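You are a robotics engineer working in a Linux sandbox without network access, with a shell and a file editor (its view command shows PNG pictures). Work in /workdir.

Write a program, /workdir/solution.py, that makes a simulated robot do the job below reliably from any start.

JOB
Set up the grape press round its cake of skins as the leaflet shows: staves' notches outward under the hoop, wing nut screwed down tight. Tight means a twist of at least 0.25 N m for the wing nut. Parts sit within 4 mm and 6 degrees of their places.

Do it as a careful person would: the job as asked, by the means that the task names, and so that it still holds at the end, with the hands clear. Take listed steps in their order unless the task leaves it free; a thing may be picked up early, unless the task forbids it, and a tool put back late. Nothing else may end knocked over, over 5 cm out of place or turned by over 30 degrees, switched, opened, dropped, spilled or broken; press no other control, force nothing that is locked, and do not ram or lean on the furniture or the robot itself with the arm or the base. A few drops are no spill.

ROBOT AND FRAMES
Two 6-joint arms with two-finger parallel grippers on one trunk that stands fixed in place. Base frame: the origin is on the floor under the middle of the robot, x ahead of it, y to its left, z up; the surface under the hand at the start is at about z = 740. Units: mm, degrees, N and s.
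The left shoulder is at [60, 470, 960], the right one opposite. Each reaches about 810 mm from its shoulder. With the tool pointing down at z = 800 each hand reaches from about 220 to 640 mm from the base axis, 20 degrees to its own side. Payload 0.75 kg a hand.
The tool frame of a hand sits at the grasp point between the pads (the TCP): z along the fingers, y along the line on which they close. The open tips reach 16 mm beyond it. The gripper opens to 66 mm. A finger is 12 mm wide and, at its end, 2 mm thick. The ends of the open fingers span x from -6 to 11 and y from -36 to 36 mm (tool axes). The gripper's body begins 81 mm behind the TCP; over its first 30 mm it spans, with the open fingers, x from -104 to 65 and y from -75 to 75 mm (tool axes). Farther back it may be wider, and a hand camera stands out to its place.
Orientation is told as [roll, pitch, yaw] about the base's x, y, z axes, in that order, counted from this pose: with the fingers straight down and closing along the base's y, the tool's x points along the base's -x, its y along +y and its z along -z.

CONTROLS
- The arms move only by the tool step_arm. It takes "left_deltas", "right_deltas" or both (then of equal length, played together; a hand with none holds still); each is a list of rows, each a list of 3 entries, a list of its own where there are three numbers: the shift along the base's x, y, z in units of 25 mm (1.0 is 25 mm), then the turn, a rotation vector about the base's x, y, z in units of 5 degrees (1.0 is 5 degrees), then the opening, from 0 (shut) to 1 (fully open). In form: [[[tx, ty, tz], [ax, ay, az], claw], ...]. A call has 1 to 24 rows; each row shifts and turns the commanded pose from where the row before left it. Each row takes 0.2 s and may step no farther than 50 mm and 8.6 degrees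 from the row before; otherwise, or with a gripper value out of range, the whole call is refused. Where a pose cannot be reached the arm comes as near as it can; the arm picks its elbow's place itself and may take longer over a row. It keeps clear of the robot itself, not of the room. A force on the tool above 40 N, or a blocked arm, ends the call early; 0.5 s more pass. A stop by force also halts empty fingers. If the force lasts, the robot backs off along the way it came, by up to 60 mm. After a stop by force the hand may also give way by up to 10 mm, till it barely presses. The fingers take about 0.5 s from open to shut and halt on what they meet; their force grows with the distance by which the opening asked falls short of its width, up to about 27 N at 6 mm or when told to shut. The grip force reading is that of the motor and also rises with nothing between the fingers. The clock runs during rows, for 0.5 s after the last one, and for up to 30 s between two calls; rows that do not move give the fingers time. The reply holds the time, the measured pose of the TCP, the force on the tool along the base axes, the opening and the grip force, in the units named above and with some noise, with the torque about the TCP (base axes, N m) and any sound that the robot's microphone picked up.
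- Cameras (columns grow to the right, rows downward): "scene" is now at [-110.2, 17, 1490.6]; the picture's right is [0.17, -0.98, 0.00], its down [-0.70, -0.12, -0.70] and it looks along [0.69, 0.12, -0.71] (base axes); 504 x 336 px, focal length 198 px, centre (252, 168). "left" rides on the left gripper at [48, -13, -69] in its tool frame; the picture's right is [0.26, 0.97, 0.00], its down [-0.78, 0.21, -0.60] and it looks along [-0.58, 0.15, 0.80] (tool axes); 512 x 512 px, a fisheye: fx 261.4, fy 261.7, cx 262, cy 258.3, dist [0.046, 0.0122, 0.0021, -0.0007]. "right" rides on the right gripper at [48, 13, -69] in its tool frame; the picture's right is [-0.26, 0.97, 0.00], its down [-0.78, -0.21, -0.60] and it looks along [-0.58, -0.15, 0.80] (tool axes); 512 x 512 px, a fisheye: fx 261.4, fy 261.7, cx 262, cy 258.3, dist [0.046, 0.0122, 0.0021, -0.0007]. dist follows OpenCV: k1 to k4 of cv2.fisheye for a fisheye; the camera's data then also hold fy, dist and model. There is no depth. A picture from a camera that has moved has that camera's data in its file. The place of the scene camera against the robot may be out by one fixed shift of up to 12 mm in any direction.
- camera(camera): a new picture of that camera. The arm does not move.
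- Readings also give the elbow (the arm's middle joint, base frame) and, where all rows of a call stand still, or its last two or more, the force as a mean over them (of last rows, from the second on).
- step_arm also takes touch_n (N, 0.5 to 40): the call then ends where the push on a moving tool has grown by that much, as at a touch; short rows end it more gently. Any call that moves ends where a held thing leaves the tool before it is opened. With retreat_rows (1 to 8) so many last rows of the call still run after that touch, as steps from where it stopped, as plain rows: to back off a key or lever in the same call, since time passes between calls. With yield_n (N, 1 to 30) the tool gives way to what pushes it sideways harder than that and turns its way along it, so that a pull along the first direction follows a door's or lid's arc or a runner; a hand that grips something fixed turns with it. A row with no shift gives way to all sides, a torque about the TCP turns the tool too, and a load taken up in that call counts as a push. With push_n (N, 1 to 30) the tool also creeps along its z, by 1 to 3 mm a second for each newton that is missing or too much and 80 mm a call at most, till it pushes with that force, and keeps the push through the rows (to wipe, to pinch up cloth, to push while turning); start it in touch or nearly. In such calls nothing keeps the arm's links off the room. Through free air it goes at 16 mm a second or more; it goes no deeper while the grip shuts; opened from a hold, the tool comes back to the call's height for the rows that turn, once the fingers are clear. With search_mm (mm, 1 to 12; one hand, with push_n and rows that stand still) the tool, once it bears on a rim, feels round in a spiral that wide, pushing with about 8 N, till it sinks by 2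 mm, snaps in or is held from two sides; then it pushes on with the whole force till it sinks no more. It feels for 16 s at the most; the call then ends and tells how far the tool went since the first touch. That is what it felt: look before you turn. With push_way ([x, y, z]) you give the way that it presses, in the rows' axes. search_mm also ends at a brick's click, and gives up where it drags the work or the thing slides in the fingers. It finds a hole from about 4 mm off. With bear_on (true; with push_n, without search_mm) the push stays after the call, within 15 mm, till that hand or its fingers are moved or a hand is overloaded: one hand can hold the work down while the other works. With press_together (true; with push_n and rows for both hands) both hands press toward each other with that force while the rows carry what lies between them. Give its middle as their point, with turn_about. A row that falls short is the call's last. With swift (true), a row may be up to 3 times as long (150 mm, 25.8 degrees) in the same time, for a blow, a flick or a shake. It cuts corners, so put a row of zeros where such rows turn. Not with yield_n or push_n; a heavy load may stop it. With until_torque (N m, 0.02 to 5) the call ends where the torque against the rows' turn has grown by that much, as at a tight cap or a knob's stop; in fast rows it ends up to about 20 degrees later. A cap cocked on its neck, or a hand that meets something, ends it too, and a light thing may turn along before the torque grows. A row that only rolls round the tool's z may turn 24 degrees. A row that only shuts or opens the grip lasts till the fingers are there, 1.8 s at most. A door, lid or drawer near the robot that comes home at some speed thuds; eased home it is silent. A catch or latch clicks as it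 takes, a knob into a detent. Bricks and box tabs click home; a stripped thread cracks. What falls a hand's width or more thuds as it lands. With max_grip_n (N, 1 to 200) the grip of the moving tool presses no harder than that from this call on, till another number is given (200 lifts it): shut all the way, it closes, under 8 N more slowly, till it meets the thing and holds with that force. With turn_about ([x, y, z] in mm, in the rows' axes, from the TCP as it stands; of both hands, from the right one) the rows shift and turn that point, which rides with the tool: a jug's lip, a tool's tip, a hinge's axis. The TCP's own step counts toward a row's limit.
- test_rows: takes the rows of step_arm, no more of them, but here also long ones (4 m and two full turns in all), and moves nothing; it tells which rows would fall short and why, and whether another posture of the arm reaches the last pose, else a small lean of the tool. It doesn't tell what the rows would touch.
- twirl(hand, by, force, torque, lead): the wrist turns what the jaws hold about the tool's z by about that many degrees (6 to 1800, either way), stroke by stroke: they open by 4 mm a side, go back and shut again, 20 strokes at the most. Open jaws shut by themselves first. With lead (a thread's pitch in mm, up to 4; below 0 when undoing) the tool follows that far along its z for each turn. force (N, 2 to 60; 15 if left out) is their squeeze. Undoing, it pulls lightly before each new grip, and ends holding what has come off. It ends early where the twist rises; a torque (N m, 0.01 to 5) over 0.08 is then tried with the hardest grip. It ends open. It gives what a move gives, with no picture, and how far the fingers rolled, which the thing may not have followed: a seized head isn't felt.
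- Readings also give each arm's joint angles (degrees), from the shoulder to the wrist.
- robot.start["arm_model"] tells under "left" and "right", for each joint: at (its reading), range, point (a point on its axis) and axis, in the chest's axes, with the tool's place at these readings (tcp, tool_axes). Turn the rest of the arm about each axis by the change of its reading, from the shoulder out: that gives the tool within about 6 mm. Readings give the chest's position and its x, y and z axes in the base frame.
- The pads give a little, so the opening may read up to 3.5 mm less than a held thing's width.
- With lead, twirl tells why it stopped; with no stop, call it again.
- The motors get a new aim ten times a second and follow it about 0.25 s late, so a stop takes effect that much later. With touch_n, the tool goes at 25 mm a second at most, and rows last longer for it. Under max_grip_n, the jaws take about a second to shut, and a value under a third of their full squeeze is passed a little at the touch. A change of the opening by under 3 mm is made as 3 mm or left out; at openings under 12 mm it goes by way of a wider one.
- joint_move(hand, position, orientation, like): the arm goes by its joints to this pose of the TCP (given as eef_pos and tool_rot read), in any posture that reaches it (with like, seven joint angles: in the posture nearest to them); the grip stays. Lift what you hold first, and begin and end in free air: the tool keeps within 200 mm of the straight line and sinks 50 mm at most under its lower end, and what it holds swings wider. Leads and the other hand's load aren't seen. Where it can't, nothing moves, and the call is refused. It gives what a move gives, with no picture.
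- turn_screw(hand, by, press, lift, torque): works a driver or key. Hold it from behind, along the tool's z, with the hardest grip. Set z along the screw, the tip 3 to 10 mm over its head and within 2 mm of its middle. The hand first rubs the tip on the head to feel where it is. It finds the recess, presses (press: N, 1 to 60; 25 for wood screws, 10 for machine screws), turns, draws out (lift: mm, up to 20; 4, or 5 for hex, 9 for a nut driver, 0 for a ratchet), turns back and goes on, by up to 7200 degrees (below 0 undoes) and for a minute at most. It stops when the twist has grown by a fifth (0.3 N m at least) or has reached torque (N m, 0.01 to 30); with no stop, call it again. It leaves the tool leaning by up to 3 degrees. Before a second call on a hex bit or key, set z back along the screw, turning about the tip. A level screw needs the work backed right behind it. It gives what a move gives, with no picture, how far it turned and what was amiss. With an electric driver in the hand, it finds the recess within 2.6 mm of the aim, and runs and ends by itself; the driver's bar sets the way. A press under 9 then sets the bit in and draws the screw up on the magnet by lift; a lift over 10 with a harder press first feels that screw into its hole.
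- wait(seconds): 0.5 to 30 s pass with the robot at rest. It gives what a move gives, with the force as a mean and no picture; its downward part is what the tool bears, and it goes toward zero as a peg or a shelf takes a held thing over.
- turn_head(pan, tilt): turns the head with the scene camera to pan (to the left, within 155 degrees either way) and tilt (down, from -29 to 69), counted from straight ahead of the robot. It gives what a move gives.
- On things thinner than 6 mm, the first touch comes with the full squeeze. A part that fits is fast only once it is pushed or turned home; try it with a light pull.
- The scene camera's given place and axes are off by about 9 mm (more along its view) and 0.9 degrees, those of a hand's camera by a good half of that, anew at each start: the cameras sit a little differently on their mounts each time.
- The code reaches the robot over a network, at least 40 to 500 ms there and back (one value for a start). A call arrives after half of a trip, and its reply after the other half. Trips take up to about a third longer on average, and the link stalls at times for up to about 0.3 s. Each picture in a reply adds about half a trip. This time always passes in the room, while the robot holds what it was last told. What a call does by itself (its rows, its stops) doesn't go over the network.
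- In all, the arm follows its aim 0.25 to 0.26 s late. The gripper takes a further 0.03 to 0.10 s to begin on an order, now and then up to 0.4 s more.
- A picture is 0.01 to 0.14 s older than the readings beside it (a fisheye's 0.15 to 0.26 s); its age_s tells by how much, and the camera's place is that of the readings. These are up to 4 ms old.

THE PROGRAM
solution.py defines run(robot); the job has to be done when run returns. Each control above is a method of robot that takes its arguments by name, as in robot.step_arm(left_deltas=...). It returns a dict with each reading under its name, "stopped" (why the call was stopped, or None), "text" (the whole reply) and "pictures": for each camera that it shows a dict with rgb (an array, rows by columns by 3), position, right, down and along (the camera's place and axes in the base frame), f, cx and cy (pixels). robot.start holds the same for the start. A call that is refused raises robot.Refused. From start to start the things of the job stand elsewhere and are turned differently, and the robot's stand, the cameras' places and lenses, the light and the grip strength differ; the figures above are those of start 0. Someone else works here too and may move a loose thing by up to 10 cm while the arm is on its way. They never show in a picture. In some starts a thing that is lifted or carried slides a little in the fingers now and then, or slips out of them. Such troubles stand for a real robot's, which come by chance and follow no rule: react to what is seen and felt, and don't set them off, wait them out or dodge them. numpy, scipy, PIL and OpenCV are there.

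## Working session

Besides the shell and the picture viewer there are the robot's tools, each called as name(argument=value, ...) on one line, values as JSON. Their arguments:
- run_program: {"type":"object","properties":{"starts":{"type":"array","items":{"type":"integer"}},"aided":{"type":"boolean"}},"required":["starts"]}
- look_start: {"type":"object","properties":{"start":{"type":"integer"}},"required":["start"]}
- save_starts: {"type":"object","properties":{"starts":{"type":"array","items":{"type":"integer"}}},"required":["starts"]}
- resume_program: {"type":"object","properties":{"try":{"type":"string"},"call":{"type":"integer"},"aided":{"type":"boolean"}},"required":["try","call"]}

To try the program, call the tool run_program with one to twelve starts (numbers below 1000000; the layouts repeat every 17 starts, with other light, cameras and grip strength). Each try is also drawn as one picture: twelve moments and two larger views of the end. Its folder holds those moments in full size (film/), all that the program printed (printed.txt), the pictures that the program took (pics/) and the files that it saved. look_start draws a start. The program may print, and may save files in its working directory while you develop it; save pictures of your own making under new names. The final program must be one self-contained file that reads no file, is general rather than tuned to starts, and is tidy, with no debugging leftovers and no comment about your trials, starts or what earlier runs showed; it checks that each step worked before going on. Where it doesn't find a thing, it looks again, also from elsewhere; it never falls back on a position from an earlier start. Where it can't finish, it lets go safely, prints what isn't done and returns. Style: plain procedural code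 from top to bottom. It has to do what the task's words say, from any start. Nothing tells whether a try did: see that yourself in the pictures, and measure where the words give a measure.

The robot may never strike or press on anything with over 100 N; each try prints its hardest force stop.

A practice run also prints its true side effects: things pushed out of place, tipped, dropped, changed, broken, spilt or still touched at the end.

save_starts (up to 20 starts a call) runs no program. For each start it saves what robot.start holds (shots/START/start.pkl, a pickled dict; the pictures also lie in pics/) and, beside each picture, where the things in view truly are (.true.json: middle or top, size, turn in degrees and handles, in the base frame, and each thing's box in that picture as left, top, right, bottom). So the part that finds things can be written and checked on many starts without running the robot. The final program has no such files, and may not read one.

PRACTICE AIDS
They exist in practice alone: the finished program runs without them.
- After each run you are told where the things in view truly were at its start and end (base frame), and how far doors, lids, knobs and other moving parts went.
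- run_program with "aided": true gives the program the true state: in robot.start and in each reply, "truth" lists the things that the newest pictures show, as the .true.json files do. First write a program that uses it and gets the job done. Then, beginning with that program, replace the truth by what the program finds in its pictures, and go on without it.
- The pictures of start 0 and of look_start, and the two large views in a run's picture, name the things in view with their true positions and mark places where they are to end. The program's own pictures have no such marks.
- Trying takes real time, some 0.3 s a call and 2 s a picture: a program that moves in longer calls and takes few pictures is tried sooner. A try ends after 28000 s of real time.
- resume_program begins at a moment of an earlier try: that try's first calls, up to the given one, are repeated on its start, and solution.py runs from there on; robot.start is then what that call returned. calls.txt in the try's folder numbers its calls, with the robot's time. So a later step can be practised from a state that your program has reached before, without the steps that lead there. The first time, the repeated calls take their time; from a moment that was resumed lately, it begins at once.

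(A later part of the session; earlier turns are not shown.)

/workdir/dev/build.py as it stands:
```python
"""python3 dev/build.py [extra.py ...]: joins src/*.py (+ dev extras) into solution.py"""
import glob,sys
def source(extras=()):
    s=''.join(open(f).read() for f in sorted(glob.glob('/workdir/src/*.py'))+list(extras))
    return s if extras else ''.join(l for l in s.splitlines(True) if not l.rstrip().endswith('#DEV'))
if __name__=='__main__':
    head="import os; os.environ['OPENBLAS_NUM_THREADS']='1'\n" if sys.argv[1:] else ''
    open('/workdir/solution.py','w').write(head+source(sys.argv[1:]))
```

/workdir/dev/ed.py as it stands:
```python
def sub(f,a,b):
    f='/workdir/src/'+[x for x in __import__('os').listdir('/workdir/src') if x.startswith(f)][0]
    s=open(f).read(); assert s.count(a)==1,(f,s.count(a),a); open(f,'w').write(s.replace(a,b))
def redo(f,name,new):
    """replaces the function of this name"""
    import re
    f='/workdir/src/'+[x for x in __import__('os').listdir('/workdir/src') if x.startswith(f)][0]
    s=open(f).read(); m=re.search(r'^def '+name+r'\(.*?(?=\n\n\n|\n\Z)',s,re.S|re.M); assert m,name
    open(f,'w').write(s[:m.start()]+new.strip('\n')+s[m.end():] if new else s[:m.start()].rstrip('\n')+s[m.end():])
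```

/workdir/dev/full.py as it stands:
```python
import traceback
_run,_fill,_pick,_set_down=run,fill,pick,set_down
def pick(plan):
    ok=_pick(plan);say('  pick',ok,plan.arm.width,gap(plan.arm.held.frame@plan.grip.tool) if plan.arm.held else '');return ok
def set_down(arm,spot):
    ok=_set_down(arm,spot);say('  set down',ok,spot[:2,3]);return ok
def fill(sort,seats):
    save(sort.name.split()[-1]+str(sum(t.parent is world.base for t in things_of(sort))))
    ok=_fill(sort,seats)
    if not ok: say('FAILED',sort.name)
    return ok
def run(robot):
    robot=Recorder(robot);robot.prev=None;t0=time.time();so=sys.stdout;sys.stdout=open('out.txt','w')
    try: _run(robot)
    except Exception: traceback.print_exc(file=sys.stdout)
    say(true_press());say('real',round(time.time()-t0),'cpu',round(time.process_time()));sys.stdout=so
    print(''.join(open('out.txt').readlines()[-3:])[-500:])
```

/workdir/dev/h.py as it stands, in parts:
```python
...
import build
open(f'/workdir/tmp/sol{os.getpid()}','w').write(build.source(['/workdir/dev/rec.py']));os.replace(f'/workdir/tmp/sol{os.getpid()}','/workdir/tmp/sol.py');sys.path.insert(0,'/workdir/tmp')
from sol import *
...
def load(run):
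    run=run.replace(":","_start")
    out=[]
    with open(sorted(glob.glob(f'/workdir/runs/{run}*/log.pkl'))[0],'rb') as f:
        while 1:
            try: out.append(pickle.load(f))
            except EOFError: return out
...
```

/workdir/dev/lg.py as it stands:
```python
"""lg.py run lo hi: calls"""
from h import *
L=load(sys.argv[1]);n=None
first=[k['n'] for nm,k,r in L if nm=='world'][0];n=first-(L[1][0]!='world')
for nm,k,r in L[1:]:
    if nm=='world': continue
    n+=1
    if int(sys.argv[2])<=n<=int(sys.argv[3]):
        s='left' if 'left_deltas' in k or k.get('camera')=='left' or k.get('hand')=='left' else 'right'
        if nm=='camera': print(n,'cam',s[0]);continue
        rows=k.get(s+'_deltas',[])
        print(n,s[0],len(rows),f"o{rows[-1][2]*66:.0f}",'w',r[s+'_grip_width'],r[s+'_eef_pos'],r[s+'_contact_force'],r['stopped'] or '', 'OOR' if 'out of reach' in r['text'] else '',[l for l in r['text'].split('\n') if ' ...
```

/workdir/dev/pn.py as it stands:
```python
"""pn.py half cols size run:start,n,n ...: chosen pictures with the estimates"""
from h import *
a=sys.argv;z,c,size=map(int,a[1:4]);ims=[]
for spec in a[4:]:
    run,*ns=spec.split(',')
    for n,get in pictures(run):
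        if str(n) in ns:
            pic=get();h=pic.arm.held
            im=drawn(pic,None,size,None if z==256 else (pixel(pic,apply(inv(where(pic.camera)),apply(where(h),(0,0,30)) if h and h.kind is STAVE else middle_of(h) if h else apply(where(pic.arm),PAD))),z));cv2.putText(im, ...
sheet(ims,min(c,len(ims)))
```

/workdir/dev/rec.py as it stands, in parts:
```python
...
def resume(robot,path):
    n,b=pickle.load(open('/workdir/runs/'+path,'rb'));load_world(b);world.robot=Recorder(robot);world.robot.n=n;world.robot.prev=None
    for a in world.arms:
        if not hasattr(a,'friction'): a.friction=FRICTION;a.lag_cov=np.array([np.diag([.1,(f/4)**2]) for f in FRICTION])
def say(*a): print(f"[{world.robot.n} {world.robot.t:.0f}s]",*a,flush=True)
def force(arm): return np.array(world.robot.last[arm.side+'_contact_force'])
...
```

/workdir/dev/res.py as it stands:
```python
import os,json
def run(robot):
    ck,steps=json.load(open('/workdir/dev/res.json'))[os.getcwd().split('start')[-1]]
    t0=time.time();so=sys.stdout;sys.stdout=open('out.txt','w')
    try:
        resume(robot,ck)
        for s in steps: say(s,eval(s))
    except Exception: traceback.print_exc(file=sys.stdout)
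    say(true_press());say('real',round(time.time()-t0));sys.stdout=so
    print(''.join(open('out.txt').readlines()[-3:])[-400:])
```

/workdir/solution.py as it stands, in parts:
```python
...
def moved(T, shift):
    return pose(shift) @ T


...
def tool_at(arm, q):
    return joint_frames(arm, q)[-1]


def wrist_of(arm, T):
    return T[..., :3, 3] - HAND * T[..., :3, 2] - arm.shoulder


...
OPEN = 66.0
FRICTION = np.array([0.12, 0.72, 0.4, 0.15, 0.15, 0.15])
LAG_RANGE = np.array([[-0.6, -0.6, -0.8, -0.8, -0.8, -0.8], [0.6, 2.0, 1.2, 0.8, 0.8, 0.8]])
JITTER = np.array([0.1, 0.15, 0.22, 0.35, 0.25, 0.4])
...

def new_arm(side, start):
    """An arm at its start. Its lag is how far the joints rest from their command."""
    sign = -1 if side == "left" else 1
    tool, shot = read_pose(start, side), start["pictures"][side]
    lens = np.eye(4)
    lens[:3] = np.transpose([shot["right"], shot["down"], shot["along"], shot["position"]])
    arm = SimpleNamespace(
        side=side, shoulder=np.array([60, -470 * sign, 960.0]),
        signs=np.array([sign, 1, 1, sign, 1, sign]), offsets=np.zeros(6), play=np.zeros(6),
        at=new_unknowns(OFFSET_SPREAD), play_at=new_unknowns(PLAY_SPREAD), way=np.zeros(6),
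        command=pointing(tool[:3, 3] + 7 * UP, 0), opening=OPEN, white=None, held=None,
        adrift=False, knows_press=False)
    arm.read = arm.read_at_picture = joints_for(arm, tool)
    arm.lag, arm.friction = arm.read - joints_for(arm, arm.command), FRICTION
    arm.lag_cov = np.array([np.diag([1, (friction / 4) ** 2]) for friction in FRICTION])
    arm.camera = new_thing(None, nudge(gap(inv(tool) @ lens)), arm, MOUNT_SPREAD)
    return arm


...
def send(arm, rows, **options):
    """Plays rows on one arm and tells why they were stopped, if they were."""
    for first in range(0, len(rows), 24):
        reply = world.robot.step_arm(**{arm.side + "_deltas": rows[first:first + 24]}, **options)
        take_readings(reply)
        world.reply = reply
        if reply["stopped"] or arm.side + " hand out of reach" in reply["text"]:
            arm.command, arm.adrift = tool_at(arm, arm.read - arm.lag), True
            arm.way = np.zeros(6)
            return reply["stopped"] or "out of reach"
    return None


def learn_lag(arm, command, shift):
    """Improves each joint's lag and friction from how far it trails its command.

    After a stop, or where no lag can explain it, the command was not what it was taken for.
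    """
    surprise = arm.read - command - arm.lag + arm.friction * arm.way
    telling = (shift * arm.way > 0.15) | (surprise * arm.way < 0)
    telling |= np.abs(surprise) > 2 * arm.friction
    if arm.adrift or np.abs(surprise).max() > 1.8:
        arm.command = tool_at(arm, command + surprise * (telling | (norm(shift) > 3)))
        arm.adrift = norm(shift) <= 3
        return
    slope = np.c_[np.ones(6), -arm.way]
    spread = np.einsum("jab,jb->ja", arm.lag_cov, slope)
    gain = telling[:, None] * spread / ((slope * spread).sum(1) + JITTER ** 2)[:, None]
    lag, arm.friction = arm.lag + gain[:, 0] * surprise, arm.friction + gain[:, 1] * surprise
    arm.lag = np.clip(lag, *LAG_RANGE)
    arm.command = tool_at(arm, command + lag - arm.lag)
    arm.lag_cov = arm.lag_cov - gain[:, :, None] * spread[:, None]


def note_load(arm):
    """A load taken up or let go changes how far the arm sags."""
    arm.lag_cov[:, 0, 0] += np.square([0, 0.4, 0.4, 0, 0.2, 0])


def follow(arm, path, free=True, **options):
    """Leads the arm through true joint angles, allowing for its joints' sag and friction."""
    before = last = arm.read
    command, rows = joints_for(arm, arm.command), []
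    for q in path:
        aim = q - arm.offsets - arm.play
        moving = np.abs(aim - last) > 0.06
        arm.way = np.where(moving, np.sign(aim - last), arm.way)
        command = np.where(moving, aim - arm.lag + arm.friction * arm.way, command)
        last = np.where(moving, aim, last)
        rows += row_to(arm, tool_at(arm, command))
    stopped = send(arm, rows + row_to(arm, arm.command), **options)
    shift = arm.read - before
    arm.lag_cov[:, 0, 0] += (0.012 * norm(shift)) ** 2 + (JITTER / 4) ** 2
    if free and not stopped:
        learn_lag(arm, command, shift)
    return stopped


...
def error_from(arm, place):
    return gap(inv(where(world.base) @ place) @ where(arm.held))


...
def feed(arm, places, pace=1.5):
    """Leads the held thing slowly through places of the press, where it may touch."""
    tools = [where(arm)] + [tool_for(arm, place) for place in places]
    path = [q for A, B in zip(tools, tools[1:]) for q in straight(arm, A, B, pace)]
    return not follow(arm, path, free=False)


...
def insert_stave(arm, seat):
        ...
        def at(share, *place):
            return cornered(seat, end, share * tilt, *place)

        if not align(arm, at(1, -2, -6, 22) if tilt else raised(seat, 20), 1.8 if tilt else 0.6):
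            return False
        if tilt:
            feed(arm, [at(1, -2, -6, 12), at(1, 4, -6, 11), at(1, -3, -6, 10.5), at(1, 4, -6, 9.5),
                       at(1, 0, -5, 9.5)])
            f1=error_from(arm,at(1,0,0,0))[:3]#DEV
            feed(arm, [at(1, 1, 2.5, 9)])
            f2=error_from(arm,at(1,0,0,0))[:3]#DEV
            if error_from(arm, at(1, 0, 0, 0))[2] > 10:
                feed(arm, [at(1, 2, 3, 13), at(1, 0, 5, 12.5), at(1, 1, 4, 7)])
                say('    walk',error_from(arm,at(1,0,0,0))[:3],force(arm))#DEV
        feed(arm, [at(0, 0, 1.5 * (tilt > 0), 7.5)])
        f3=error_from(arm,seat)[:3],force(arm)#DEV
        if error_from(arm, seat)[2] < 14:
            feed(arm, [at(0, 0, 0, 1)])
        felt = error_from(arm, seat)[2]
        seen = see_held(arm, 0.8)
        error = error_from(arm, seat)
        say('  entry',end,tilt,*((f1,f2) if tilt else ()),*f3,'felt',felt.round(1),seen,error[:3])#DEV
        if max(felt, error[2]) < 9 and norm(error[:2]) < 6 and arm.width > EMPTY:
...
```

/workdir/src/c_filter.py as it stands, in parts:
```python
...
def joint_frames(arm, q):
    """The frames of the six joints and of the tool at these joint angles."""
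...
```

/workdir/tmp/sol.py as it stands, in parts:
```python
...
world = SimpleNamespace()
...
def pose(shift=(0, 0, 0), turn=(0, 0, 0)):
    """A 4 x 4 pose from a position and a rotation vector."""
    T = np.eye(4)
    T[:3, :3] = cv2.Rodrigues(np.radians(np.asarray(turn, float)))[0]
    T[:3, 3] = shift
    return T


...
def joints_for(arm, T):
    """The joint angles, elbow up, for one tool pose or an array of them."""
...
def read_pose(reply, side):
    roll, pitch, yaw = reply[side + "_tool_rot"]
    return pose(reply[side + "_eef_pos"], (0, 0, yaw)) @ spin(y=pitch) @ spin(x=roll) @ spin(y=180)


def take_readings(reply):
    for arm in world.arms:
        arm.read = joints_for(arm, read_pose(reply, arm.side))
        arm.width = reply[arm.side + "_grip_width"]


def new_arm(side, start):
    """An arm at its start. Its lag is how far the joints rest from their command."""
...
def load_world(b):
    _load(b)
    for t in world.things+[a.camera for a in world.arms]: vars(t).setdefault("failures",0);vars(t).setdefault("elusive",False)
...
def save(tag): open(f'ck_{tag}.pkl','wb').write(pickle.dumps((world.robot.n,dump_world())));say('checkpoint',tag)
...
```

```bash
cd /workdir; cut -c1-200 runs/$(ls runs | grep ^035)/out.txt
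```

```text
[283 0s] checkpoint stave6
[283 0s] stave left 7 lean 35.0 turn 0 cost 4.3  [585.1 173.2 790.9]
[298 619s]   pick True 6.0 [ 0.9  0.7  0.4  0.4  0.6 -0. ]
[309 643s]     walk [-1.8  0.4 14.3] [-2.   5.8  0.8]
[311 647s]   entry -1 1 [-1.3  7.7 11.6] [-1.6  1.  10.7] [ 1.   1.4 15. ] [-4.6  8.8 -0.2] felt 15.0 True [ 1.2  3.5 15.7]
[324 666s]     walk [-0.3  1.4 15.1] [-2.3  4.4  0.3]
[326 669s]   entry -1 0.6 [-0.2  6.4 13.7] [-1.6  0.  11.7] [ 1.4 -0.  14.7] [-3.7  8.   2.2] felt 14.7 True [ 0.9  2.3 15.1]
[338 688s]     walk [-1.  -0.1 11.6] [-3.7  6.4  0.1]
[340 692s]   entry -1 1 [-1.   8.1 11.2] [-1.7  0.9 10.2] [ 1.   0.4 14.4] [-4.1 10.3  2.3] felt 14.4 True [ 0.7  0.8 14.4]
[348 707s]     walk [-0.5  0.8 14.8] [-2.5  3.8  0.7]
[350 710s]   entry -1 0.6 [-0.6  6.8 13.2] [-2.   1.1 11.3] [ 0.8  1.8 15.1] [-4.9  9.5  0.4] felt 15.1 True [ 1.3  4.1 15.4]
[358 728s]   before release [-0.7  0.8  0.4 -0.   0.1 -0.1] [-0.1 -0.7  2. ]
[361 731s]   set down True [ 266. -120.]
[361 731s] stave right 7 lean 40.0 turn 0 cost 2.8  [ 266.4 -120.1  790.9]
[377 759s]   pick True 6.0 [ 0.9 -0.5  0.2 -0.6 -0.2 -0.1]
[386 777s]     walk [-0.4  0.8  7.4] [0.2 1.3 2.4]
[389 782s]   entry -1 1 [-1.8  8.1 11.2] [-1.   1.6 10.4] [ 0.3 -0.3  7.3] [-2.9 -5.1 -0.2] felt 0.6 True [0.5 0.3 1. ]
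[392 786s]   seated? [ 0.2  0.8  0.1  0.5 -0.2 -0.8] ('true-base', array([-43., -43.,  77.]), -135.0, 0, 'est', array([-42.7, -44.1,  77.1]))
[392 786s] checkpoint stave7
[392 786s] stave left 7 lean 25.0 turn -30 cost 10.0  [255.7 325.  791.1]
[407 810s]   pick True 6.0 [-1.4  0.7 -0.   0.8  0.7  0.1]
[417 833s]     walk [-0.  -0.3 11.5] [ 0.4 -0.6  2.7]
[419 837s]   entry -1 1 [-2.1  8.2 11.4] [-0.3  0.8 11.1] [-1.6  2.8 15. ] [-5.5  8.1  1.2] felt 15.0 True [-1.1  5.3 15.1]
[427 852s]     walk [ 0.2 -0.6 13.2] [ 0.5 -1.3  2.5]
[430 857s]   entry -1 0.6 [-1.8  7.7 13. ] [ 0.2  0.5 12.1] [-1.  -0.5 13.3] [-6.2  9.8  1.5] felt 5.3 True [0.1 1.5 5. ]
[433 861s]   seated? [-0.   1.3  0.3  0.9  0.1 -0.3] ('true-base', array([-61.,   0.,  77.]), 180.0, 0, 'est', array([-61.2,  -0.8,  77.3]))
[442 884s]   leans 0 [ 0.4  0.5  2.8  1.7  0.2 -0.1  0.1  0.2] 0.2/0 0.0/0 0.2/0 0.0/0 0.2/0 0.0/0 0.2/0 0.0/0
[442 884s] fit_staves() True
[442 884s] checkpoint hoop0
[442 884s] hoop right 4.8 lean 0.0 turn 180 cost 1.4  [ 325.8 -326.5  748.8]
[455 900s]   pick True 4.2 [ 0.6 -0.7  1.3 -0.2  1.2  0.3]
[463 915s]   aligned [ 0.2  1.  27.1  0.4  0.4 -0.1] [ 3.6  4.1 -5.5] [ 0.9 -0.7  0.5 -0.8  0.8  0.1]
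[465 921s]   fed [-0.4 -0.5  3.4  0.7 -0.3 -0.3]
[467 922s]   sunk 9.3 [-0.7  0.7  0. ] [ 0.8  0.1 -0.2  0.5  0.1 -0.1] [-0.2 -0.4 -1.5] [ 1.1 -0.6 -0.6 -1.4 -0.1 -0.1]
[470 926s]   seated? [-1.3  1.6 -1.   0.1  0.6  2.8] ('true-base', array([ -2.,  -2., 115.]), 93.0, 0, 'est', array([ -1.6,  -1.3, 114. ]))
[481 957s]   leans 0 [ 1.5 -0.1  0.8  3.1  3.6  2.8  0.4 -0.4] 0.2/1 0.0/0 0.2/0 1.0/2 1.6/2 1.0/2 0.2/0 0.0/0
[504 990s]   pinched left 2.4 12.2 [ 3.8 -0.6  3.   0.   0.3 -0.1] [ 0.8 -0.7  2.6]
[509 999s]   leans 0 [ 4.2 -0.   0.9  1.4 -0.6  3.6  0.2  0.2] 1.6/2 0.0/0 0.2/0 0.0/1 0.2/0 0.0/0 0.2/0 0.0/0
[522 1023s]   pinched right 1.7 12.2 [-0.3  0.   0.6 -0.2 -0.1  0. ] [-0.1 -0.7  1.8]
[527 1032s]   leans 0 [ 0.4  1.2  0.4  0.4  0.4  0.1 -0.   0.4] 0.2/0 0.0/0 0.2/0 0.0/0 0.2/0 0.0/0 0.2/0 0.0/0
[527 1032s] fit_hoop() True
[527 1032s] checkpoint board0
[527 1032s] half board right 14 lean 20.0 turn 0 cost 4.5  [ 545.4 -277.9  759. ]
[540 1049s]   pick False 0.0 [-0.5  0.  -0.2 -0.  -0.1 -0. ]
[540 1049s]   LOST
[591 1140s] half board right 14 lean 20.0 turn 0 cost 5.2  [ 539.1 -275.9  758.8]
[604 1156s]   pick True 13.0 [ 0.7 -0.2 -0.   0.5  0.7  0.2]
[609 1165s]   aligned [-2.1 -0.3 36.1  0.2 -0.2  0.2] [ 4.3  6.9 -1.3] [ 0.7 -0.2 -0.2  0.3  0.9  0.1]
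[611 1168s]   lower 23 [-1.7  0.8 22.5] [-2.1  0.8 23.   0.1  0.1  0.2] [1.  1.2 0.8]
[613 1171s]   lower 11 [-1.3  0.7  9.5] [-1.3 -0.3  9.1 -0.2  0.1  0. ] [-0.1 -0.8 -0.3]
[615 1174s]   lower -1 [-1.1  0.1  0.1] [-1.1 -0.2  0.2 -0.3  0.3 -0. ] [-1.  -2.6  4.9]
[618 1179s]   seated? [-0.9  0.2 -0.5 -0.7 -0.1  0.2] ('true-base', array([ -1.,  27., 120.]), 90.0, 0, 'est', array([ -0.2,  26.7, 118.4]))
[618 1179s] checkpoint board1
[618 1179s] half board right 14 lean 20.0 turn 0 cost 5.4  [ 530.4 -380.3  759.2]
[633 1199s]   pick True 13.0 [-0.9 -0.2  0.2  0.2 -0.4 -0.8]
[639 1208s]   aligned [-1.4 -0.2 36.2  0.   0.1 -0.1] [ 3.7  4.2 -1.5] [-0.7 -0.1 -0.2 -0.  -0.3 -0.7]
[641 1211s]   lower 23 [-1.5 -0.9 22.1] [-1.2 -0.8 22.2 -0.  -0.2 -0.1] [-0.4  0.1  1.7]
[643 1214s]   lower 11 [-0.3 -0.7 10.1] [-0.1 -0.9 10.  -0.2 -0.2  0.2] [-0.3  0.5  2. ]
[645 1216s]   lower -1 [-0.6  0.1  0.5] [-0.6  0.6  0.1  0.1 -0.1  0.4] [-0.7 -0.2  4.4]
[648 1221s]   seated? [-0.5  0.5 -0.5  0.3  0.3  0.3] ('true-base', array([  0., -27., 120.]), -90.0, 0, 'est', array([ -0.1, -26.9, 118.4]))
[648 1221s] fit_boards() True
[648 1221s] base [435. -90.] -90.0 est[-0.6 -4.9] 61/0 61/0 61/0 61/0 62/0 61/0 61/0 61/0 hoop(-1.0,0.0,115,2,0) board(-1.0,27.0,120,0,0) board(0.0,-27.0,120,0,0)
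[648 1221s] real 555
```

```bash
cd /workdir/dev; cat > jl.py <<'E'
"""jl.py run lo hi: per call, joint moves and (read - command - lag)"""
from h import *
np.set_printoptions(precision=2,suppress=True,linewidth=200)
L=load(sys.argv[1]);lo,hi=int(sys.argv[2]),int(sys.argv[3]);n=0;last={}
for name,k,r in L:
    if name=='world':
        n=k['n']
        if r and lo-40<n<=hi: load_world(r)
        continue
    if not lo-3<n+1<=hi or not hasattr(world,'arms'): continue
    if name=='camera':
        if n+1>=lo: print(n+1,'cam',k['camera'],np.array(r[k['camera']+'_contact_force']) if k['camera']+'_contact_force' in r else '')
        continue
    arm=world.arms['right_deltas' in k];rows=k[arm.side+'_deltas'];c0=joints_for(arm,arm.command)
    for t,a,o in rows:
        T=arm.command;arm.command=pose(T[:3,3]+25*np.array(t),5*np.array(a))@pose(-T[:3,3])@T
    before=arm.read;take_readings(r);c=joints_for(arm,arm.command);s=arm.signs
    if n+1>=lo: print(n+1,len(rows),'dcmd',((c-c0)*s)[:3],'dq',((arm.read-before)*s)[:3],'read-cmd',((arm.read-c)*s)[:5],'lag',(arm.lag*s)[:3],'fr',arm.friction[:3],np.array(r[arm.side+'_contact_force']))
E
python3 jl.py 035:62 300 327
```

```text
300 9 dcmd [0.62 7.22 0.  ] dq [-0.71 12.57 -3.67] read-cmd [ 21.05 -15.88  28.82  -7.01 -15.7 ] lag [-0.32  1.04  1.2 ] fr [0.11 0.69 0.46] [-2.2  6.5  0.8]
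301 cam left 
302 4 dcmd [-0.77 -2.62 10.8 ] dq [-0.84 -3.46 14.42] read-cmd [  0.52   5.05 -10.81 -16.24   8.82] lag [-0.38  1.05  0.95] fr [0.11 0.69 0.46] [ 3.6 -9.6 -1. ]
303 2 dcmd [ 0.   -0.56  0.34] dq [ 0.02 -0.36  0.38] read-cmd [  0.53   5.25 -10.77 -16.79   8.84] lag [-0.38  1.05  0.95] fr [0.11 0.69 0.46] [ 3.  -8.4 -1.8]
304 2 dcmd [ 0.   -0.15  0.05] dq [-0.02 -0.33  0.4 ] read-cmd [  0.51   5.07 -10.42 -15.93   8.3 ] lag [-0.38  1.05  0.95] fr [0.11 0.69 0.46] [ 3.7 -9.6 -2.7]
305 cam left 
306 24 dcmd [0.05 0.83 0.56] dq [-0.19  0.61  0.45] read-cmd [-0.54  1.48 -0.45  0.2   0.88] lag [-0.36  1.75  0.62] fr [0.11 0.72 0.47] [ 2.4 -7.2 -1.8]
307 1 dcmd [-0.  0.  0.] dq [ 0.01 -0.01 -0.  ] read-cmd [-0.53  1.47 -0.46  0.13  0.88] lag [-0.36  1.75  0.62] fr [0.11 0.72 0.47] [ 3.1 -5.9 -2.9]
308 8 dcmd [-0.56 -1.58  3.17] dq [-0.2  -1.37  2.89] read-cmd [-0.17  1.68 -0.73 -0.28  0.9 ] lag [-0.36  1.75  0.62] fr [0.11 0.72 0.47] [  4.  -10.7  -1.9]
309 10 dcmd [ 0.17  1.3  -0.28] dq [-0.06 -0.81  1.08] read-cmd [-0.41 -0.43  0.63 -0.14  0.76] lag [-0.36  1.75  0.62] fr [0.11 0.72 0.47] [-2.   5.8  0.8]
310 17 dcmd [  2.84   4.56 -11.48] dq [  2.75   4.96 -12.29] read-cmd [-0.49 -0.02 -0.18  0.24  0.93] lag [-0.36  1.75  0.62] fr [0.11 0.72 0.47] [-4.6  8.8 -0.2]
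311 cam left 
312 5 dcmd [-0.   -1.57 -3.  ] dq [ 0.08 -0.06 -1.9 ] read-cmd [-0.37  4.53  3.26  1.02 -2.78] lag [-0.36  1.75  0.62] fr [0.11 0.72 0.47] [ 1.1 -0.2 -3.1]
313 cam left 
314 2 dcmd [-1.26 -0.43  3.17] dq [-1.21 -1.    3.24] read-cmd [ 0.94  3.   -3.36 -5.71  1.62] lag [-0.36  2.    0.03] fr [0.11 0.72 0.45] [  5.4 -10.6  -0.8]
315 cam left 
316 2 dcmd [ 0.29  1.77 -1.43] dq [ 0.21 -0.03 -0.53] read-cmd [-0.68 -0.9   1.94  0.05 -1.24] lag [-0.42  1.92  0.14] fr [0.11 0.72 0.45] [-2.9  7.9 -0.3]
317 2 dcmd [-0.29  0.18  0.88] dq [-0.12 -0.02  0.67] read-cmd [-0.51 -1.1   1.73  0.6  -1.44] lag [-0.42  1.92  0.14] fr [0.11 0.72 0.45] [ 2.  -2.9  0.5]
318 cam left 
319 2 dcmd [ 0.    0.11 -1.04] dq [-0.02  0.03 -0.13] read-cmd [-0.24  0.53  2.15  1.18 -0.88] lag [-0.35  1.68  0.29] fr [0.11 0.76 0.43] [-1.6  5.1 -0.2]
320 cam left 
321 24 dcmd [-0.09 -0.62  1.46] dq [-0.24  1.1  -0.59] read-cmd [-0.41  3.26 -2.93 -1.    2.46] lag [-0.35  1.6   0.39] fr [0.11 0.77 0.44] [ 3.  -8.9 -1.5]
322 2 dcmd [ 0.11 -0.22  0.43] dq [ 0.04 -0.53  1.11] read-cmd [-0.49  2.95 -2.25 -0.95  2.07] lag [-0.35  1.6   0.39] fr [0.11 0.77 0.44] [  3.6 -10.5   0.9]
323 8 dcmd [-0.53 -1.79  3.55] dq [-0.14 -1.94  4.32] read-cmd [-0.09  2.8  -1.48 -0.72  1.19] lag [-0.35  1.6   0.39] fr [0.11 0.77 0.44] [  5.5 -10.5  -0.8]
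324 10 dcmd [ 0.17  1.31 -0.01] dq [-0.02 -0.42  0.37] read-cmd [-0.28  1.07 -1.1  -1.06  1.21] lag [-0.35  1.6   0.39] fr [0.11 0.77 0.44] [-2.3  4.4  0.3]
325 11 dcmd [ 1.74  3.38 -8.  ] dq [ 1.57  3.28 -7.72] read-cmd [-0.45  0.97 -0.81 -0.42  1.08] lag [-0.35  1.6   0.39] fr [0.11 0.77 0.44] [-3.7  8.   2.2]
326 cam left 
327 5 dcmd [ 0.   -2.21 -1.98] dq [ 0.03 -0.25 -1.74] read-cmd [-0.41  4.87  2.23  0.85 -2.07] lag [-0.35  1.6   0.39] fr [0.11 0.77 0.44] [ 2.2 -4.4 -3. ]
```

```bash
cd /workdir/dev; sed -n 1,27p ../src/c_filter.py; cat > fr.py <<'E'
"""friction data: torque readings and true lag against posture"""
from h import *
out=[]
for run in sys.argv[1:]:
    L=load(run);st=L[0][2];world.cov=np.zeros((0,0));world.arms=[new_arm(s,st) for s in('left','right')];ok={'left':1,'right':1}
    for name,k,r in L[1:]:
        if name!='step_arm': continue
        arm=world.arms['right_deltas' in k];rows=k[arm.side+'_deltas'];C=[joints_for(arm,arm.command)]
        for t,a,o in rows:
            T=arm.command;arm.command=pose(T[:3,3]+25*np.array(t),5*np.array(a))@pose(-T[:3,3])@T;C.append(joints_for(arm,arm.command))
        if r['stopped'] or 'out of reach' in r['text']: ok[arm.side]=0
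        before=arm.read;take_readings(r);C=np.array(C);D=np.diff(C,axis=0)
        way=np.array([np.sign(d[np.abs(d)>.01][-1]) if (np.abs(d)>.01).any() else 0 for d in D.T])
        mono=np.array([(d*w>-.01).all() for d,w in zip(D.T,way)])
        F=np.array(r[arm.side+'_contact_force']);M=np.array(r[arm.side+'_ft_torque']);fs=joint_frames(arm,arm.read);p=read_pose(r,arm.side)[:3,3]
        tau=[f[:3,ax]@(M+np.cross(p-f[:3,3],F)/1000) for f,ax in zip(fs,(2,1,1,2,1,2))]
        reach=[norm((x-arm.shoulder)[:2]) for x in (fs[2][:3,3],fs[4][:3,3],p)]
        out.append(np.r_[int(run.split(':')[1])*2+(arm.side=='right'),ok[arm.side],arm.width,reach,(arm.read-before)*arm.signs,way*arm.signs,mono,tau,(arm.read-C[-1])*arm.signs,arm.read*arm.signs])
np.save('../tmp/fr.npy',np.array(out))
E
python3 fr.py 034:51 034:52 034:53 034:57 034:60 034:61 034:62 034:63 034:64 034:66; cat > ../tmp/t7.py <<'E'
import numpy as np, matplotlib
E
python3 ../tmp/t7.py
```

```text
# ------------------------------------------------------------------ arm geometry

UPPER_ARM, FOREARM, HAND = np.array([59.6, 0, 300]), 300.0, 199.7
REACH = 597.0
JOINT_LOW = np.array([-120, -100, 15, -110, 10, -168])
JOINT_HIGH = np.array([120, 68, 160, 110, 119, 168])


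def joint_frames(arm, q):
    """The frames of the six joints and of the tool at these joint angles."""
    steps = [((0, 0, 0), 2), ((0, 0, 0), 1), (UPPER_ARM, 1), ((0, 0, FOREARM), 2),
             ((0, 0, 0), 1), ((0, 0, 0), 2)]
    frames = [pose(arm.shoulder)]
    for (shift, axis), angle in zip(steps, q * arm.signs):
        frames.append(frames[-1] @ pose(shift, angle * np.eye(3)[axis]))
    return frames[1:] + [frames[-1] @ pose((0, 0, HAND))]


def tool_at(arm, q):
    return joint_frames(arm, q)[-1]


def wrist_of(arm, T):
    return T[..., :3, 3] - HAND * T[..., :3, 2] - arm.shoulder
Traceback (most recent call last):
  File "/workdir/dev/../tmp/t7.py", line 1, in <module>
    import numpy as np, matplotlib
ModuleNotFoundError: No module named 'matplotlib'
```

```bash
cd /workdir; cat > tmp/t7.py <<'E'
import numpy as np
np.set_printoptions(precision=2,suppress=True,linewidth=200)
D=np.load('tmp/fr.npy');print(D.shape,D[:,1].mean())
for j in (0,1,2,4):
    sh,way,mono,tau,lag=D[:,6+j],D[:,12+j],D[:,18+j],D[:,24+j],D[:,30+j]
    m=(sh*way>.3)&(mono>0)
    print('joint',j)
    x=D[:,4] if j<2 else D[:,4]-D[:,3]
    for lo,hi in (((150,300),(300,400),(400,450),(450,500),(500,540),(540,600)) if j<2 else ((0,200),(200,250),(250,280),(280,301))):
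        b=m&(x>lo)&(x<hi);o=b&(D[:,1]>0)
        f=lambda v,s:f'{np.median(v[s]):6.2f}±{1.48*np.median(abs(v[s]-np.median(v[s]))):.2f}({s.sum()})' if s.sum()>3 else '-'
        print('  ',lo,hi,'tau+',f(tau,b&(way>0)),'tau-',f(tau,b&(way<0)),'lag+',f(lag,o&(way>0)),'lag-',f(lag,o&(way<0)))
E
python3 tmp/t7.py
```

```text
(8338, 42) 0.9165267450227872
joint 0
   150 300 tau+  -0.06±0.12(264) tau-   0.04±0.11(272) lag+  -0.22±0.53(261) lag-   0.17±0.35(242)
   300 400 tau+  -0.09±0.24(142) tau-   0.02±0.17(121) lag+  -0.13±0.25(137) lag-   0.17±0.19(114)
   400 450 tau+   0.06±0.33(69) tau-   0.00±0.36(62) lag+  -0.10±0.19(66) lag-   0.15±0.22(60)
   450 500 tau+  -0.12±0.41(229) tau-   0.09±0.42(223) lag+  -0.11±0.19(218) lag-   0.15±0.22(217)
   500 540 tau+  -0.10±0.38(360) tau-   0.08±0.47(345) lag+  -0.13±0.19(345) lag-   0.10±0.20(336)
   540 600 tau+   0.04±0.62(148) tau-   0.02±0.63(167) lag+  -0.11±0.13(129) lag-   0.14±0.16(161)
joint 1
   150 300 tau+  -0.48±0.24(67) tau-  -0.05±0.15(548) lag+   0.18±0.40(64) lag-   0.64±0.33(500)
   300 400 tau+  -0.30±0.49(306) tau-   0.61±0.71(146) lag+   0.26±0.29(288) lag-   1.54±0.35(138)
   400 450 tau+  -0.51±0.56(152) tau-   0.91±0.84(84) lag+   0.38±0.29(141) lag-   1.88±0.29(76)
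   450 500 tau+  -0.25±0.75(529) tau-   1.02±0.72(267) lag+   0.41±0.36(506) lag-   2.11±0.37(258)
   500 540 tau+  -0.16±0.94(775) tau-   0.92±0.97(482) lag+   0.56±0.46(742) lag-   2.28±0.46(450)
   540 600 tau+   0.14±0.89(484) tau-   0.75±1.31(218) lag+   0.47±0.53(441) lag-   2.37±0.58(198)
joint 2
   0 200 tau+  -0.99±0.24(540) tau-   0.63±0.42(77) lag+  -0.02±0.40(490) lag-   0.63±0.32(73)
   200 250 tau+  -0.62±0.32(257) tau-   0.89±0.44(167) lag+   0.03±0.43(247) lag-   0.67±0.45(160)
   250 280 tau+  -0.84±0.56(428) tau-   1.00±0.52(391) lag+   0.07±0.52(415) lag-   0.83±0.54(378)
   280 301 tau+  -0.87±0.81(1093) tau-   1.28±0.74(1474) lag+  -0.15±0.72(1040) lag-   0.70±0.74(1401)
joint 4
   0 200 tau+  -0.65±0.16(469) tau-   0.04±0.27(192) lag+  -0.30±0.39(436) lag-   0.17±0.35(175)
   200 250 tau+  -0.21±0.72(155) tau-   0.06±0.26(332) lag+  -0.17±0.44(148) lag-   0.15±0.45(318)
   250 280 tau+  -0.03±0.62(267) tau-  -0.02±0.69(555) lag+  -0.23±0.37(259) lag-   0.08±0.41(541)
   280 301 tau+   0.31±1.00(1061) tau-  -0.06±1.29(1570) lag+  -0.12±0.59(969) lag-   0.24±0.54(1443)
```

```bash
cd /workdir; cat > tmp/t7.py <<'E'
import numpy as np
np.set_printoptions(precision=2,suppress=True,linewidth=200)
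D=np.load('tmp/fr.npy');D=D[D[:,1]>0]
w=D[:,2];K={'hoop':(3.5,4.6),'stave':(5.4,6.4),'board':(12.6,13.3),'block':(22.7,23.3),'nut':(31.1,31.8),'plate':(32.7,33.5)}
H=np.array([(w>a)&(w<b) for a,b in K.values()]).T*1.
q=np.radians(D[:,36:42]);tl=D[:,5]
def robust(X,y):
    wt=np.ones(len(y))
    for _ in range(8):
        b=np.linalg.lstsq(X*wt[:,None],y*wt,rcond=None)[0];r=y-X@b;s=1.48*np.median(abs(r));wt=1/np.sqrt(1+(r/2/s)**2)
    return b,s,r
ids=np.unique(D[:,0]);I=(D[:,0,None]==ids)*1.
for j in (0,1,2,3,4,5):
    sh,way,mono,lag=D[:,6+j],D[:,12+j],D[:,18+j],D[:,30+j];m=(sh*way>.3)&(mono>0)
    lever={1:tl,2:tl-D[:,3],4:tl-D[:,4]}.get(j,0*tl)/500
    for name,load in (('const',1+0*tl),('wrist',D[:,4]/500),('tcp',tl/500),('mix',(D[:,3]*.3+D[:,4]*.4+tl*.3)/450),('lever',lever),('fore',(D[:,4]-D[:,3]+.35*(tl-D[:,4]))/300)):
        if j in(0,3,5) and name!='const' or j==1 and name in('lever','fore') or j==2 and name in ('wrist','tcp','mix') or j==4 and name not in('const','lever'): continue
        X=np.c_[I*load[:,None],-I*(load*way)[:,None],H*lever[:,None],1+0*tl,-way] if name!='const' else np.c_[I,-I*way[:,None],H*lever[:,None],0*tl,0*tl]
        b,s,r=robust(X[m],lag[m]);n=len(ids)
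        print(j,name,'sd',round(s,3),'lag',b[:n].mean().round(2),b[:n].std().round(2),'fr',b[n:2*n].mean().round(2),b[n:2*n].std().round(2),'pay',b[2*n:-2],'const',b[-2:])
E
python3 tmp/t7.py
```

```text
0 const sd 0.192 lag 0.01 0.14 fr 0.14 0.05 pay [0. 0. 0. 0. 0. 0.] const [0. 0.]
1 const sd 0.455 lag 1.01 0.3 fr 0.64 0.13 pay [0.43 0.14 0.04 0.18 0.58 0.24] const [0. 0.]
1 wrist sd 0.295 lag 1.6 0.25 fr 0.97 0.06 pay [ 0.39 -0.08 -0.11  0.09  0.2   0.18] const [-0.27 -0.09]
1 tcp sd 0.304 lag 1.28 0.24 fr 0.85 0.05 pay [ 0.46 -0.09 -0.1   0.09  0.2   0.15] const [-0.12 -0.09]
1 mix sd 0.296 lag 1.6 0.27 fr 1.01 0.06 pay [ 0.42 -0.09 -0.11  0.08  0.18  0.17] const [-0.22 -0.1 ]
2 const sd 0.459 lag 0.3 0.4 fr 0.39 0.08 pay [ 0.15  0.18  0.59 -0.12 -0.24  0.29] const [0. 0.]
2 lever sd 0.451 lag 0.07 0.67 fr 0.25 0.11 pay [ 0.15  0.17  0.54 -0.12 -0.2   0.36] const [0.25 0.24]
2 fore sd 0.454 lag -0.0 0.45 fr 0.19 0.08 pay [ 0.19  0.19  0.56 -0.09 -0.18  0.37] const [0.29 0.23]
3 const sd 0.301 lag -0.01 0.13 fr 0.14 0.06 pay [0. 0. 0. 0. 0. 0.] const [0. 0.]
4 const sd 0.404 lag 0.04 0.25 fr 0.2 0.05 pay [ 1.91 -0.4  -2.24  0.67  1.34 -0.18] const [0. 0.]
4 lever sd 0.424 lag 0.46 1.56 fr -0.5 0.49 pay [ 1.95 -0.57 -2.17  0.57  1.16 -0.46] const [-0.01  0.24]
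5 const sd 0.427 lag -0.01 0.33 fr 0.16 0.07 pay [0. 0. 0. 0. 0. 0.] const [0. 0.]
```

```bash
cd /workdir/dev; cat > e37.py <<'E'
from ed import *
sub('e','FRICTION = np.array([0.12, 0.72, 0.4, 0.15, 0.15, 0.15])','FRICTION = np.array([0.13, 1.0, 0.4, 0.15, 0.18, 0.15])\nSAG = np.array([0, 1.5, 0, 0, 0, 0])')
sub('e','LAG_RANGE = np.array([[-0.6, -0.6, -0.8, -0.8, -0.8, -0.8], [0.6, 2.0, 1.2, 0.8, 0.8, 0.8]])','LAG_RANGE = np.array([[-0.6, -1.0, -0.8, -0.8, -0.8, -0.8], [0.6, 1.2, 1.4, 0.8, 0.8, 0.8]])')
sub('e','def new_arm(','''def load_on(arm, q):
    """A factor for each joint's sag and friction: the shoulder's grows as the arm reaches out."""
    out = norm(wrist_of(arm, tool_at(arm, q))[:2])
    return np.array([1, max(out / 500 - 0.12, 0.15), 1, 1, 1, 1])


def trailing(arm, q):
    """How far the joints come to rest from their command, given the way they last moved."""
    return arm.lag + load_on(arm, q) * (SAG - arm.friction * arm.way)


def new_arm(''')
sub('e','"""An arm at its start. Its lag is how far the joints rest from their command."""','"""An arm at its start. Its lag is the part of the joints\' trailing that has to be learned."""')
sub('e','''    arm.lag, arm.friction = arm.read - joints_for(arm, arm.command), FRICTION
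    arm.lag_cov = np.array([np.diag([1, (friction / 4) ** 2]) for friction in FRICTION])
''','''    arm.lag = arm.read - joints_for(arm, arm.command) - load_on(arm, arm.read) * SAG
    arm.friction = FRICTION
    arm.lag_cov = np.array([np.diag([1, (friction / 8) ** 2]) for friction in FRICTION])
''')
sub('e','''            arm.command, arm.adrift = tool_at(arm, arm.read - arm.lag), True
            arm.way = np.zeros(6)
''','''            arm.way, arm.adrift = np.zeros(6), True
            arm.command = tool_at(arm, arm.read - trailing(arm, arm.read))
''')
sub('e','''    surprise = arm.read - command - arm.lag + arm.friction * arm.way
''','''    surprise, load = arm.read - command - trailing(arm, arm.read), load_on(arm, arm.read)
''')
sub('e','np.abs(surprise) > 2 * arm.friction','np.abs(surprise) > 2 * arm.friction * load')
sub('e','slope = np.c_[np.ones(6), -arm.way]','slope = np.c_[np.ones(6), -arm.way * load]')
sub('e','aim - arm.lag + arm.friction * arm.way','aim - trailing(arm, aim)')
sub('e','np.square([0, 0.4, 0.4, 0, 0.2, 0])','np.square([0, 0.25, 0.25, 0, 0.15, 0])')
sub('j','''            if error_from(arm, at(1, 0, 0, 0))[2] > 10:
                feed(arm, [at(1, 2, 3, 13), at(1, 0, 5, 12.5), at(1, 1, 4, 7)])
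                say('    walk',error_from(arm,at(1,0,0,0))[:3],force(arm))#DEV
''','')
E
python3 e37.py; python3 - <<'E'
s=open('/workdir/dev/rec.py').read()
s=s.replace("        if not hasattr(a,'friction'): a.friction=FRICTION;a.lag_cov=np.array([np.diag([.1,(f/4)**2]) for f in FRICTION])\n","        if path<'036': a.lag=a.lag-load_on(a,a.read)*SAG;a.friction=FRICTION;a.lag_cov=np.array([np.diag([.2,(f/8)**2]) for f in FRICTION])\n")
open('/workdir/dev/rec.py','w').write(s)
E
cd ..; sed -i 's/"62":\["034_start62\/ck_stave6.pkl",\["fit_staves()","fit_hoop()","fit_boards()"\]\]/"62":["034_start62\/ck_stave6.pkl",["fit_staves()"]]/' dev/res.json; python3 dev/build.py dev/rec.py dev/full.py dev/res.py; python3 -c "import ast;ast.parse(open('solution.py').read())"; grep -n "lag\|friction" dev/mock.py | head
```

```text
12:                T=tool_at(a,joints_for(a,a.command)+a.lag-a.friction*a.way)
```

resume_program(try="034_start62", call=283, aided=true)

```text
start 62: the program ran to its end; ended at 726 s after 70 calls; force stops 0; side effects: none; picture: runs/036_start62/film.png
truly, at the start (base frame, mm): press base middle [435.0, -90.0, 840.0], turned -90.0 degrees; oak stave middle [414.0, 342.0, 791.0], turned 42.0 degrees; oak stave middle [247.0, 6.0, 791.0], turned -85.0 degrees; oak stave middle [269.0, -87.0, 791.0], turned 107.0 degrees; oak stave middle [254.0, 327.0, 791.0], turned -132.0 degrees; oak stave middle [583.0, 178.0, 791.0], turned -128.0 degrees; oak stave middle [514.0, 373.0, 791.0], turned 112.0 degrees; oak stave middle [292.0, -12.0, 791.0], turned 169.0 degrees; oak stave middle [579.0, -59.0, 791.0], turned 1.0 degrees; iron hoop middle [328.0, -322.0, 749.0], turned -85.0 degrees; half board middle [547.0, -271.0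, 760.0], turned 79.0 degrees; dark block middle [462.0, -503.0, 752.0], turned -44.0 degrees; half board middle [533.0, -374.0, 760.0], turned -78.0 degrees; dark block middle [634.0, -515.0, 752.0], turned -128.0 degrees; pressure plate middle [342.0, -540.0, 750.0], turned -52.0 degrees; wing nut middle [500.0, 84.0, 757.0], turned 81.0 degrees
truly, at the end (base frame, mm): press base middle [435.0, -90.0, 840.0], turned -90.0 degrees; oak stave middle [478.0, -47.0, 817.0], turned 45.0 degrees; oak stave middle [478.0, -133.0, 817.0], turned -45.0 degrees; oak stave middle [496.0, -90.0, 817.0], turned 0.0 degrees; oak stave middle [374.0, -90.0, 817.0], turned 180.0 degrees; oak stave middle [392.0, -133.0, 817.0], turned -135.0 degrees; oak stave middle [392.0, -47.0, 817.0], turned 135.0 degrees; oak stave middle [435.0, -29.0, 817.0], turned 90.0 degrees; oak stave middle [435.0, -151.0, 817.0], turned -90.0 degrees; iron hoop middle [328.0, -322.0, 749.0], turned -85.0 degrees; half board middle [547.0, -271.0, 760.0], turned 79.0 degrees; dark block middle [462.0, -503.0, 752.0], turned -44.0 degrees; half board middle [533.0, -374.0, 760.0], turned -78.0 degrees; dark block middle [634.0, -515.0, 752.0], turned -128.0 degrees; pressure plate middle [342.0, -540.0, 750.0], turned -52.0 degrees; wing nut middle [500.0, 84.0, 757.0], turned 81.0 degrees
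[353 726s] fit_staves() True
[353 726s] base [435. -90.] -90.0 est[-0.6 -5.4] 61/0 61/0 61/0 61/0 61/0 61/0 61/0 61/0
[353 726s] real 123
```

```bash
cd /workdir; cut -c1-200 runs/$(ls runs | grep ^036)/out.txt; cd dev; python3 pn.py 256 4 400 035:62,535,538,540,545,549,553,558,562,567,571,576,580,585,591 2>&1 | tail -1; python3 lg.py 035:62 536 592 | grep cam | tr '\n' ' '
```

```text
[283 0s] checkpoint stave6
[283 0s] stave left 7 lean 35.0 turn 0 cost 4.3  [585.1 173.2 790.9]
[300 621s]   pick True 6.0 [-0.1  0.8 -0.   0.6  0.5 -0.3]
[312 649s]   entry -1 1 [-0.5  7.  12.3] [-1.9  1.2 12.9] [-0.3 -1.8  7.2] [-3.6  8.4 -0.2] felt 0.5 True [0.1 0.2 0.2]
[315 653s]   seated? [-0.4  1.   0.2  0.5  0.3 -0.1] ('true-base', array([-43., -43.,  77.]), -135.0, 0, 'est', array([-42.6, -43.4,  77.2]))
[315 653s] checkpoint stave7
[315 653s] stave left 7 lean 25.0 turn -30 cost 10.0  [256.2 324.9 791.1]
[330 675s]   pick True 6.0 [-2.4  0.8  0.4  0.7  0.1  0.1]
[341 698s]   entry 1 0.6 [-1.  -4.1 12.4] [-0.9  2.1 11.4] [ 0.4  3.3 11.7] [  6.8 -10.5  -1.2] felt -0.1 True [ 0.2 -0.3 -0.3]
[344 702s]   seated? [-0.2  1.3  0.2  0.9 -0.1  0.1] ('true-base', array([-61.,   0.,  77.]), 180.0, 0, 'est', array([-61. ,  -0.6,  77.2]))
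[353 726s]   leans 0 [ 0.4  0.1  0.8  0.8 -0.   0.1  0.   0.4] 0.2/0 0.0/0 0.2/0 0.0/0 0.2/0 0.0/0 0.2/0 0.0/0
[353 726s] fit_staves() True
[353 726s] base [435. -90.] -90.0 est[-0.6 -5.4] 61/0 61/0 61/0 61/0 61/0 61/0 61/0 61/0
[353 726s] real 123
545 cam r 548 cam r 551 cam r 554 cam r 557 cam r 560 cam r 563 cam r 566 cam r 569 cam r 572 cam r 575 cam r 578 cam r 581 cam r 585 cam r 588 cam r 591 cam r 
```

```bash
cd /workdir/dev; python3 pn.py 256 4 400 035:62,540,545,548,551,554,557,560,563,585,588,591 2>&1 | tail -1; sed -i 's/+a.lag-a.friction\*a.way)/+trailing(a,a.read))/' mock.py
```

```text
(no output)
```

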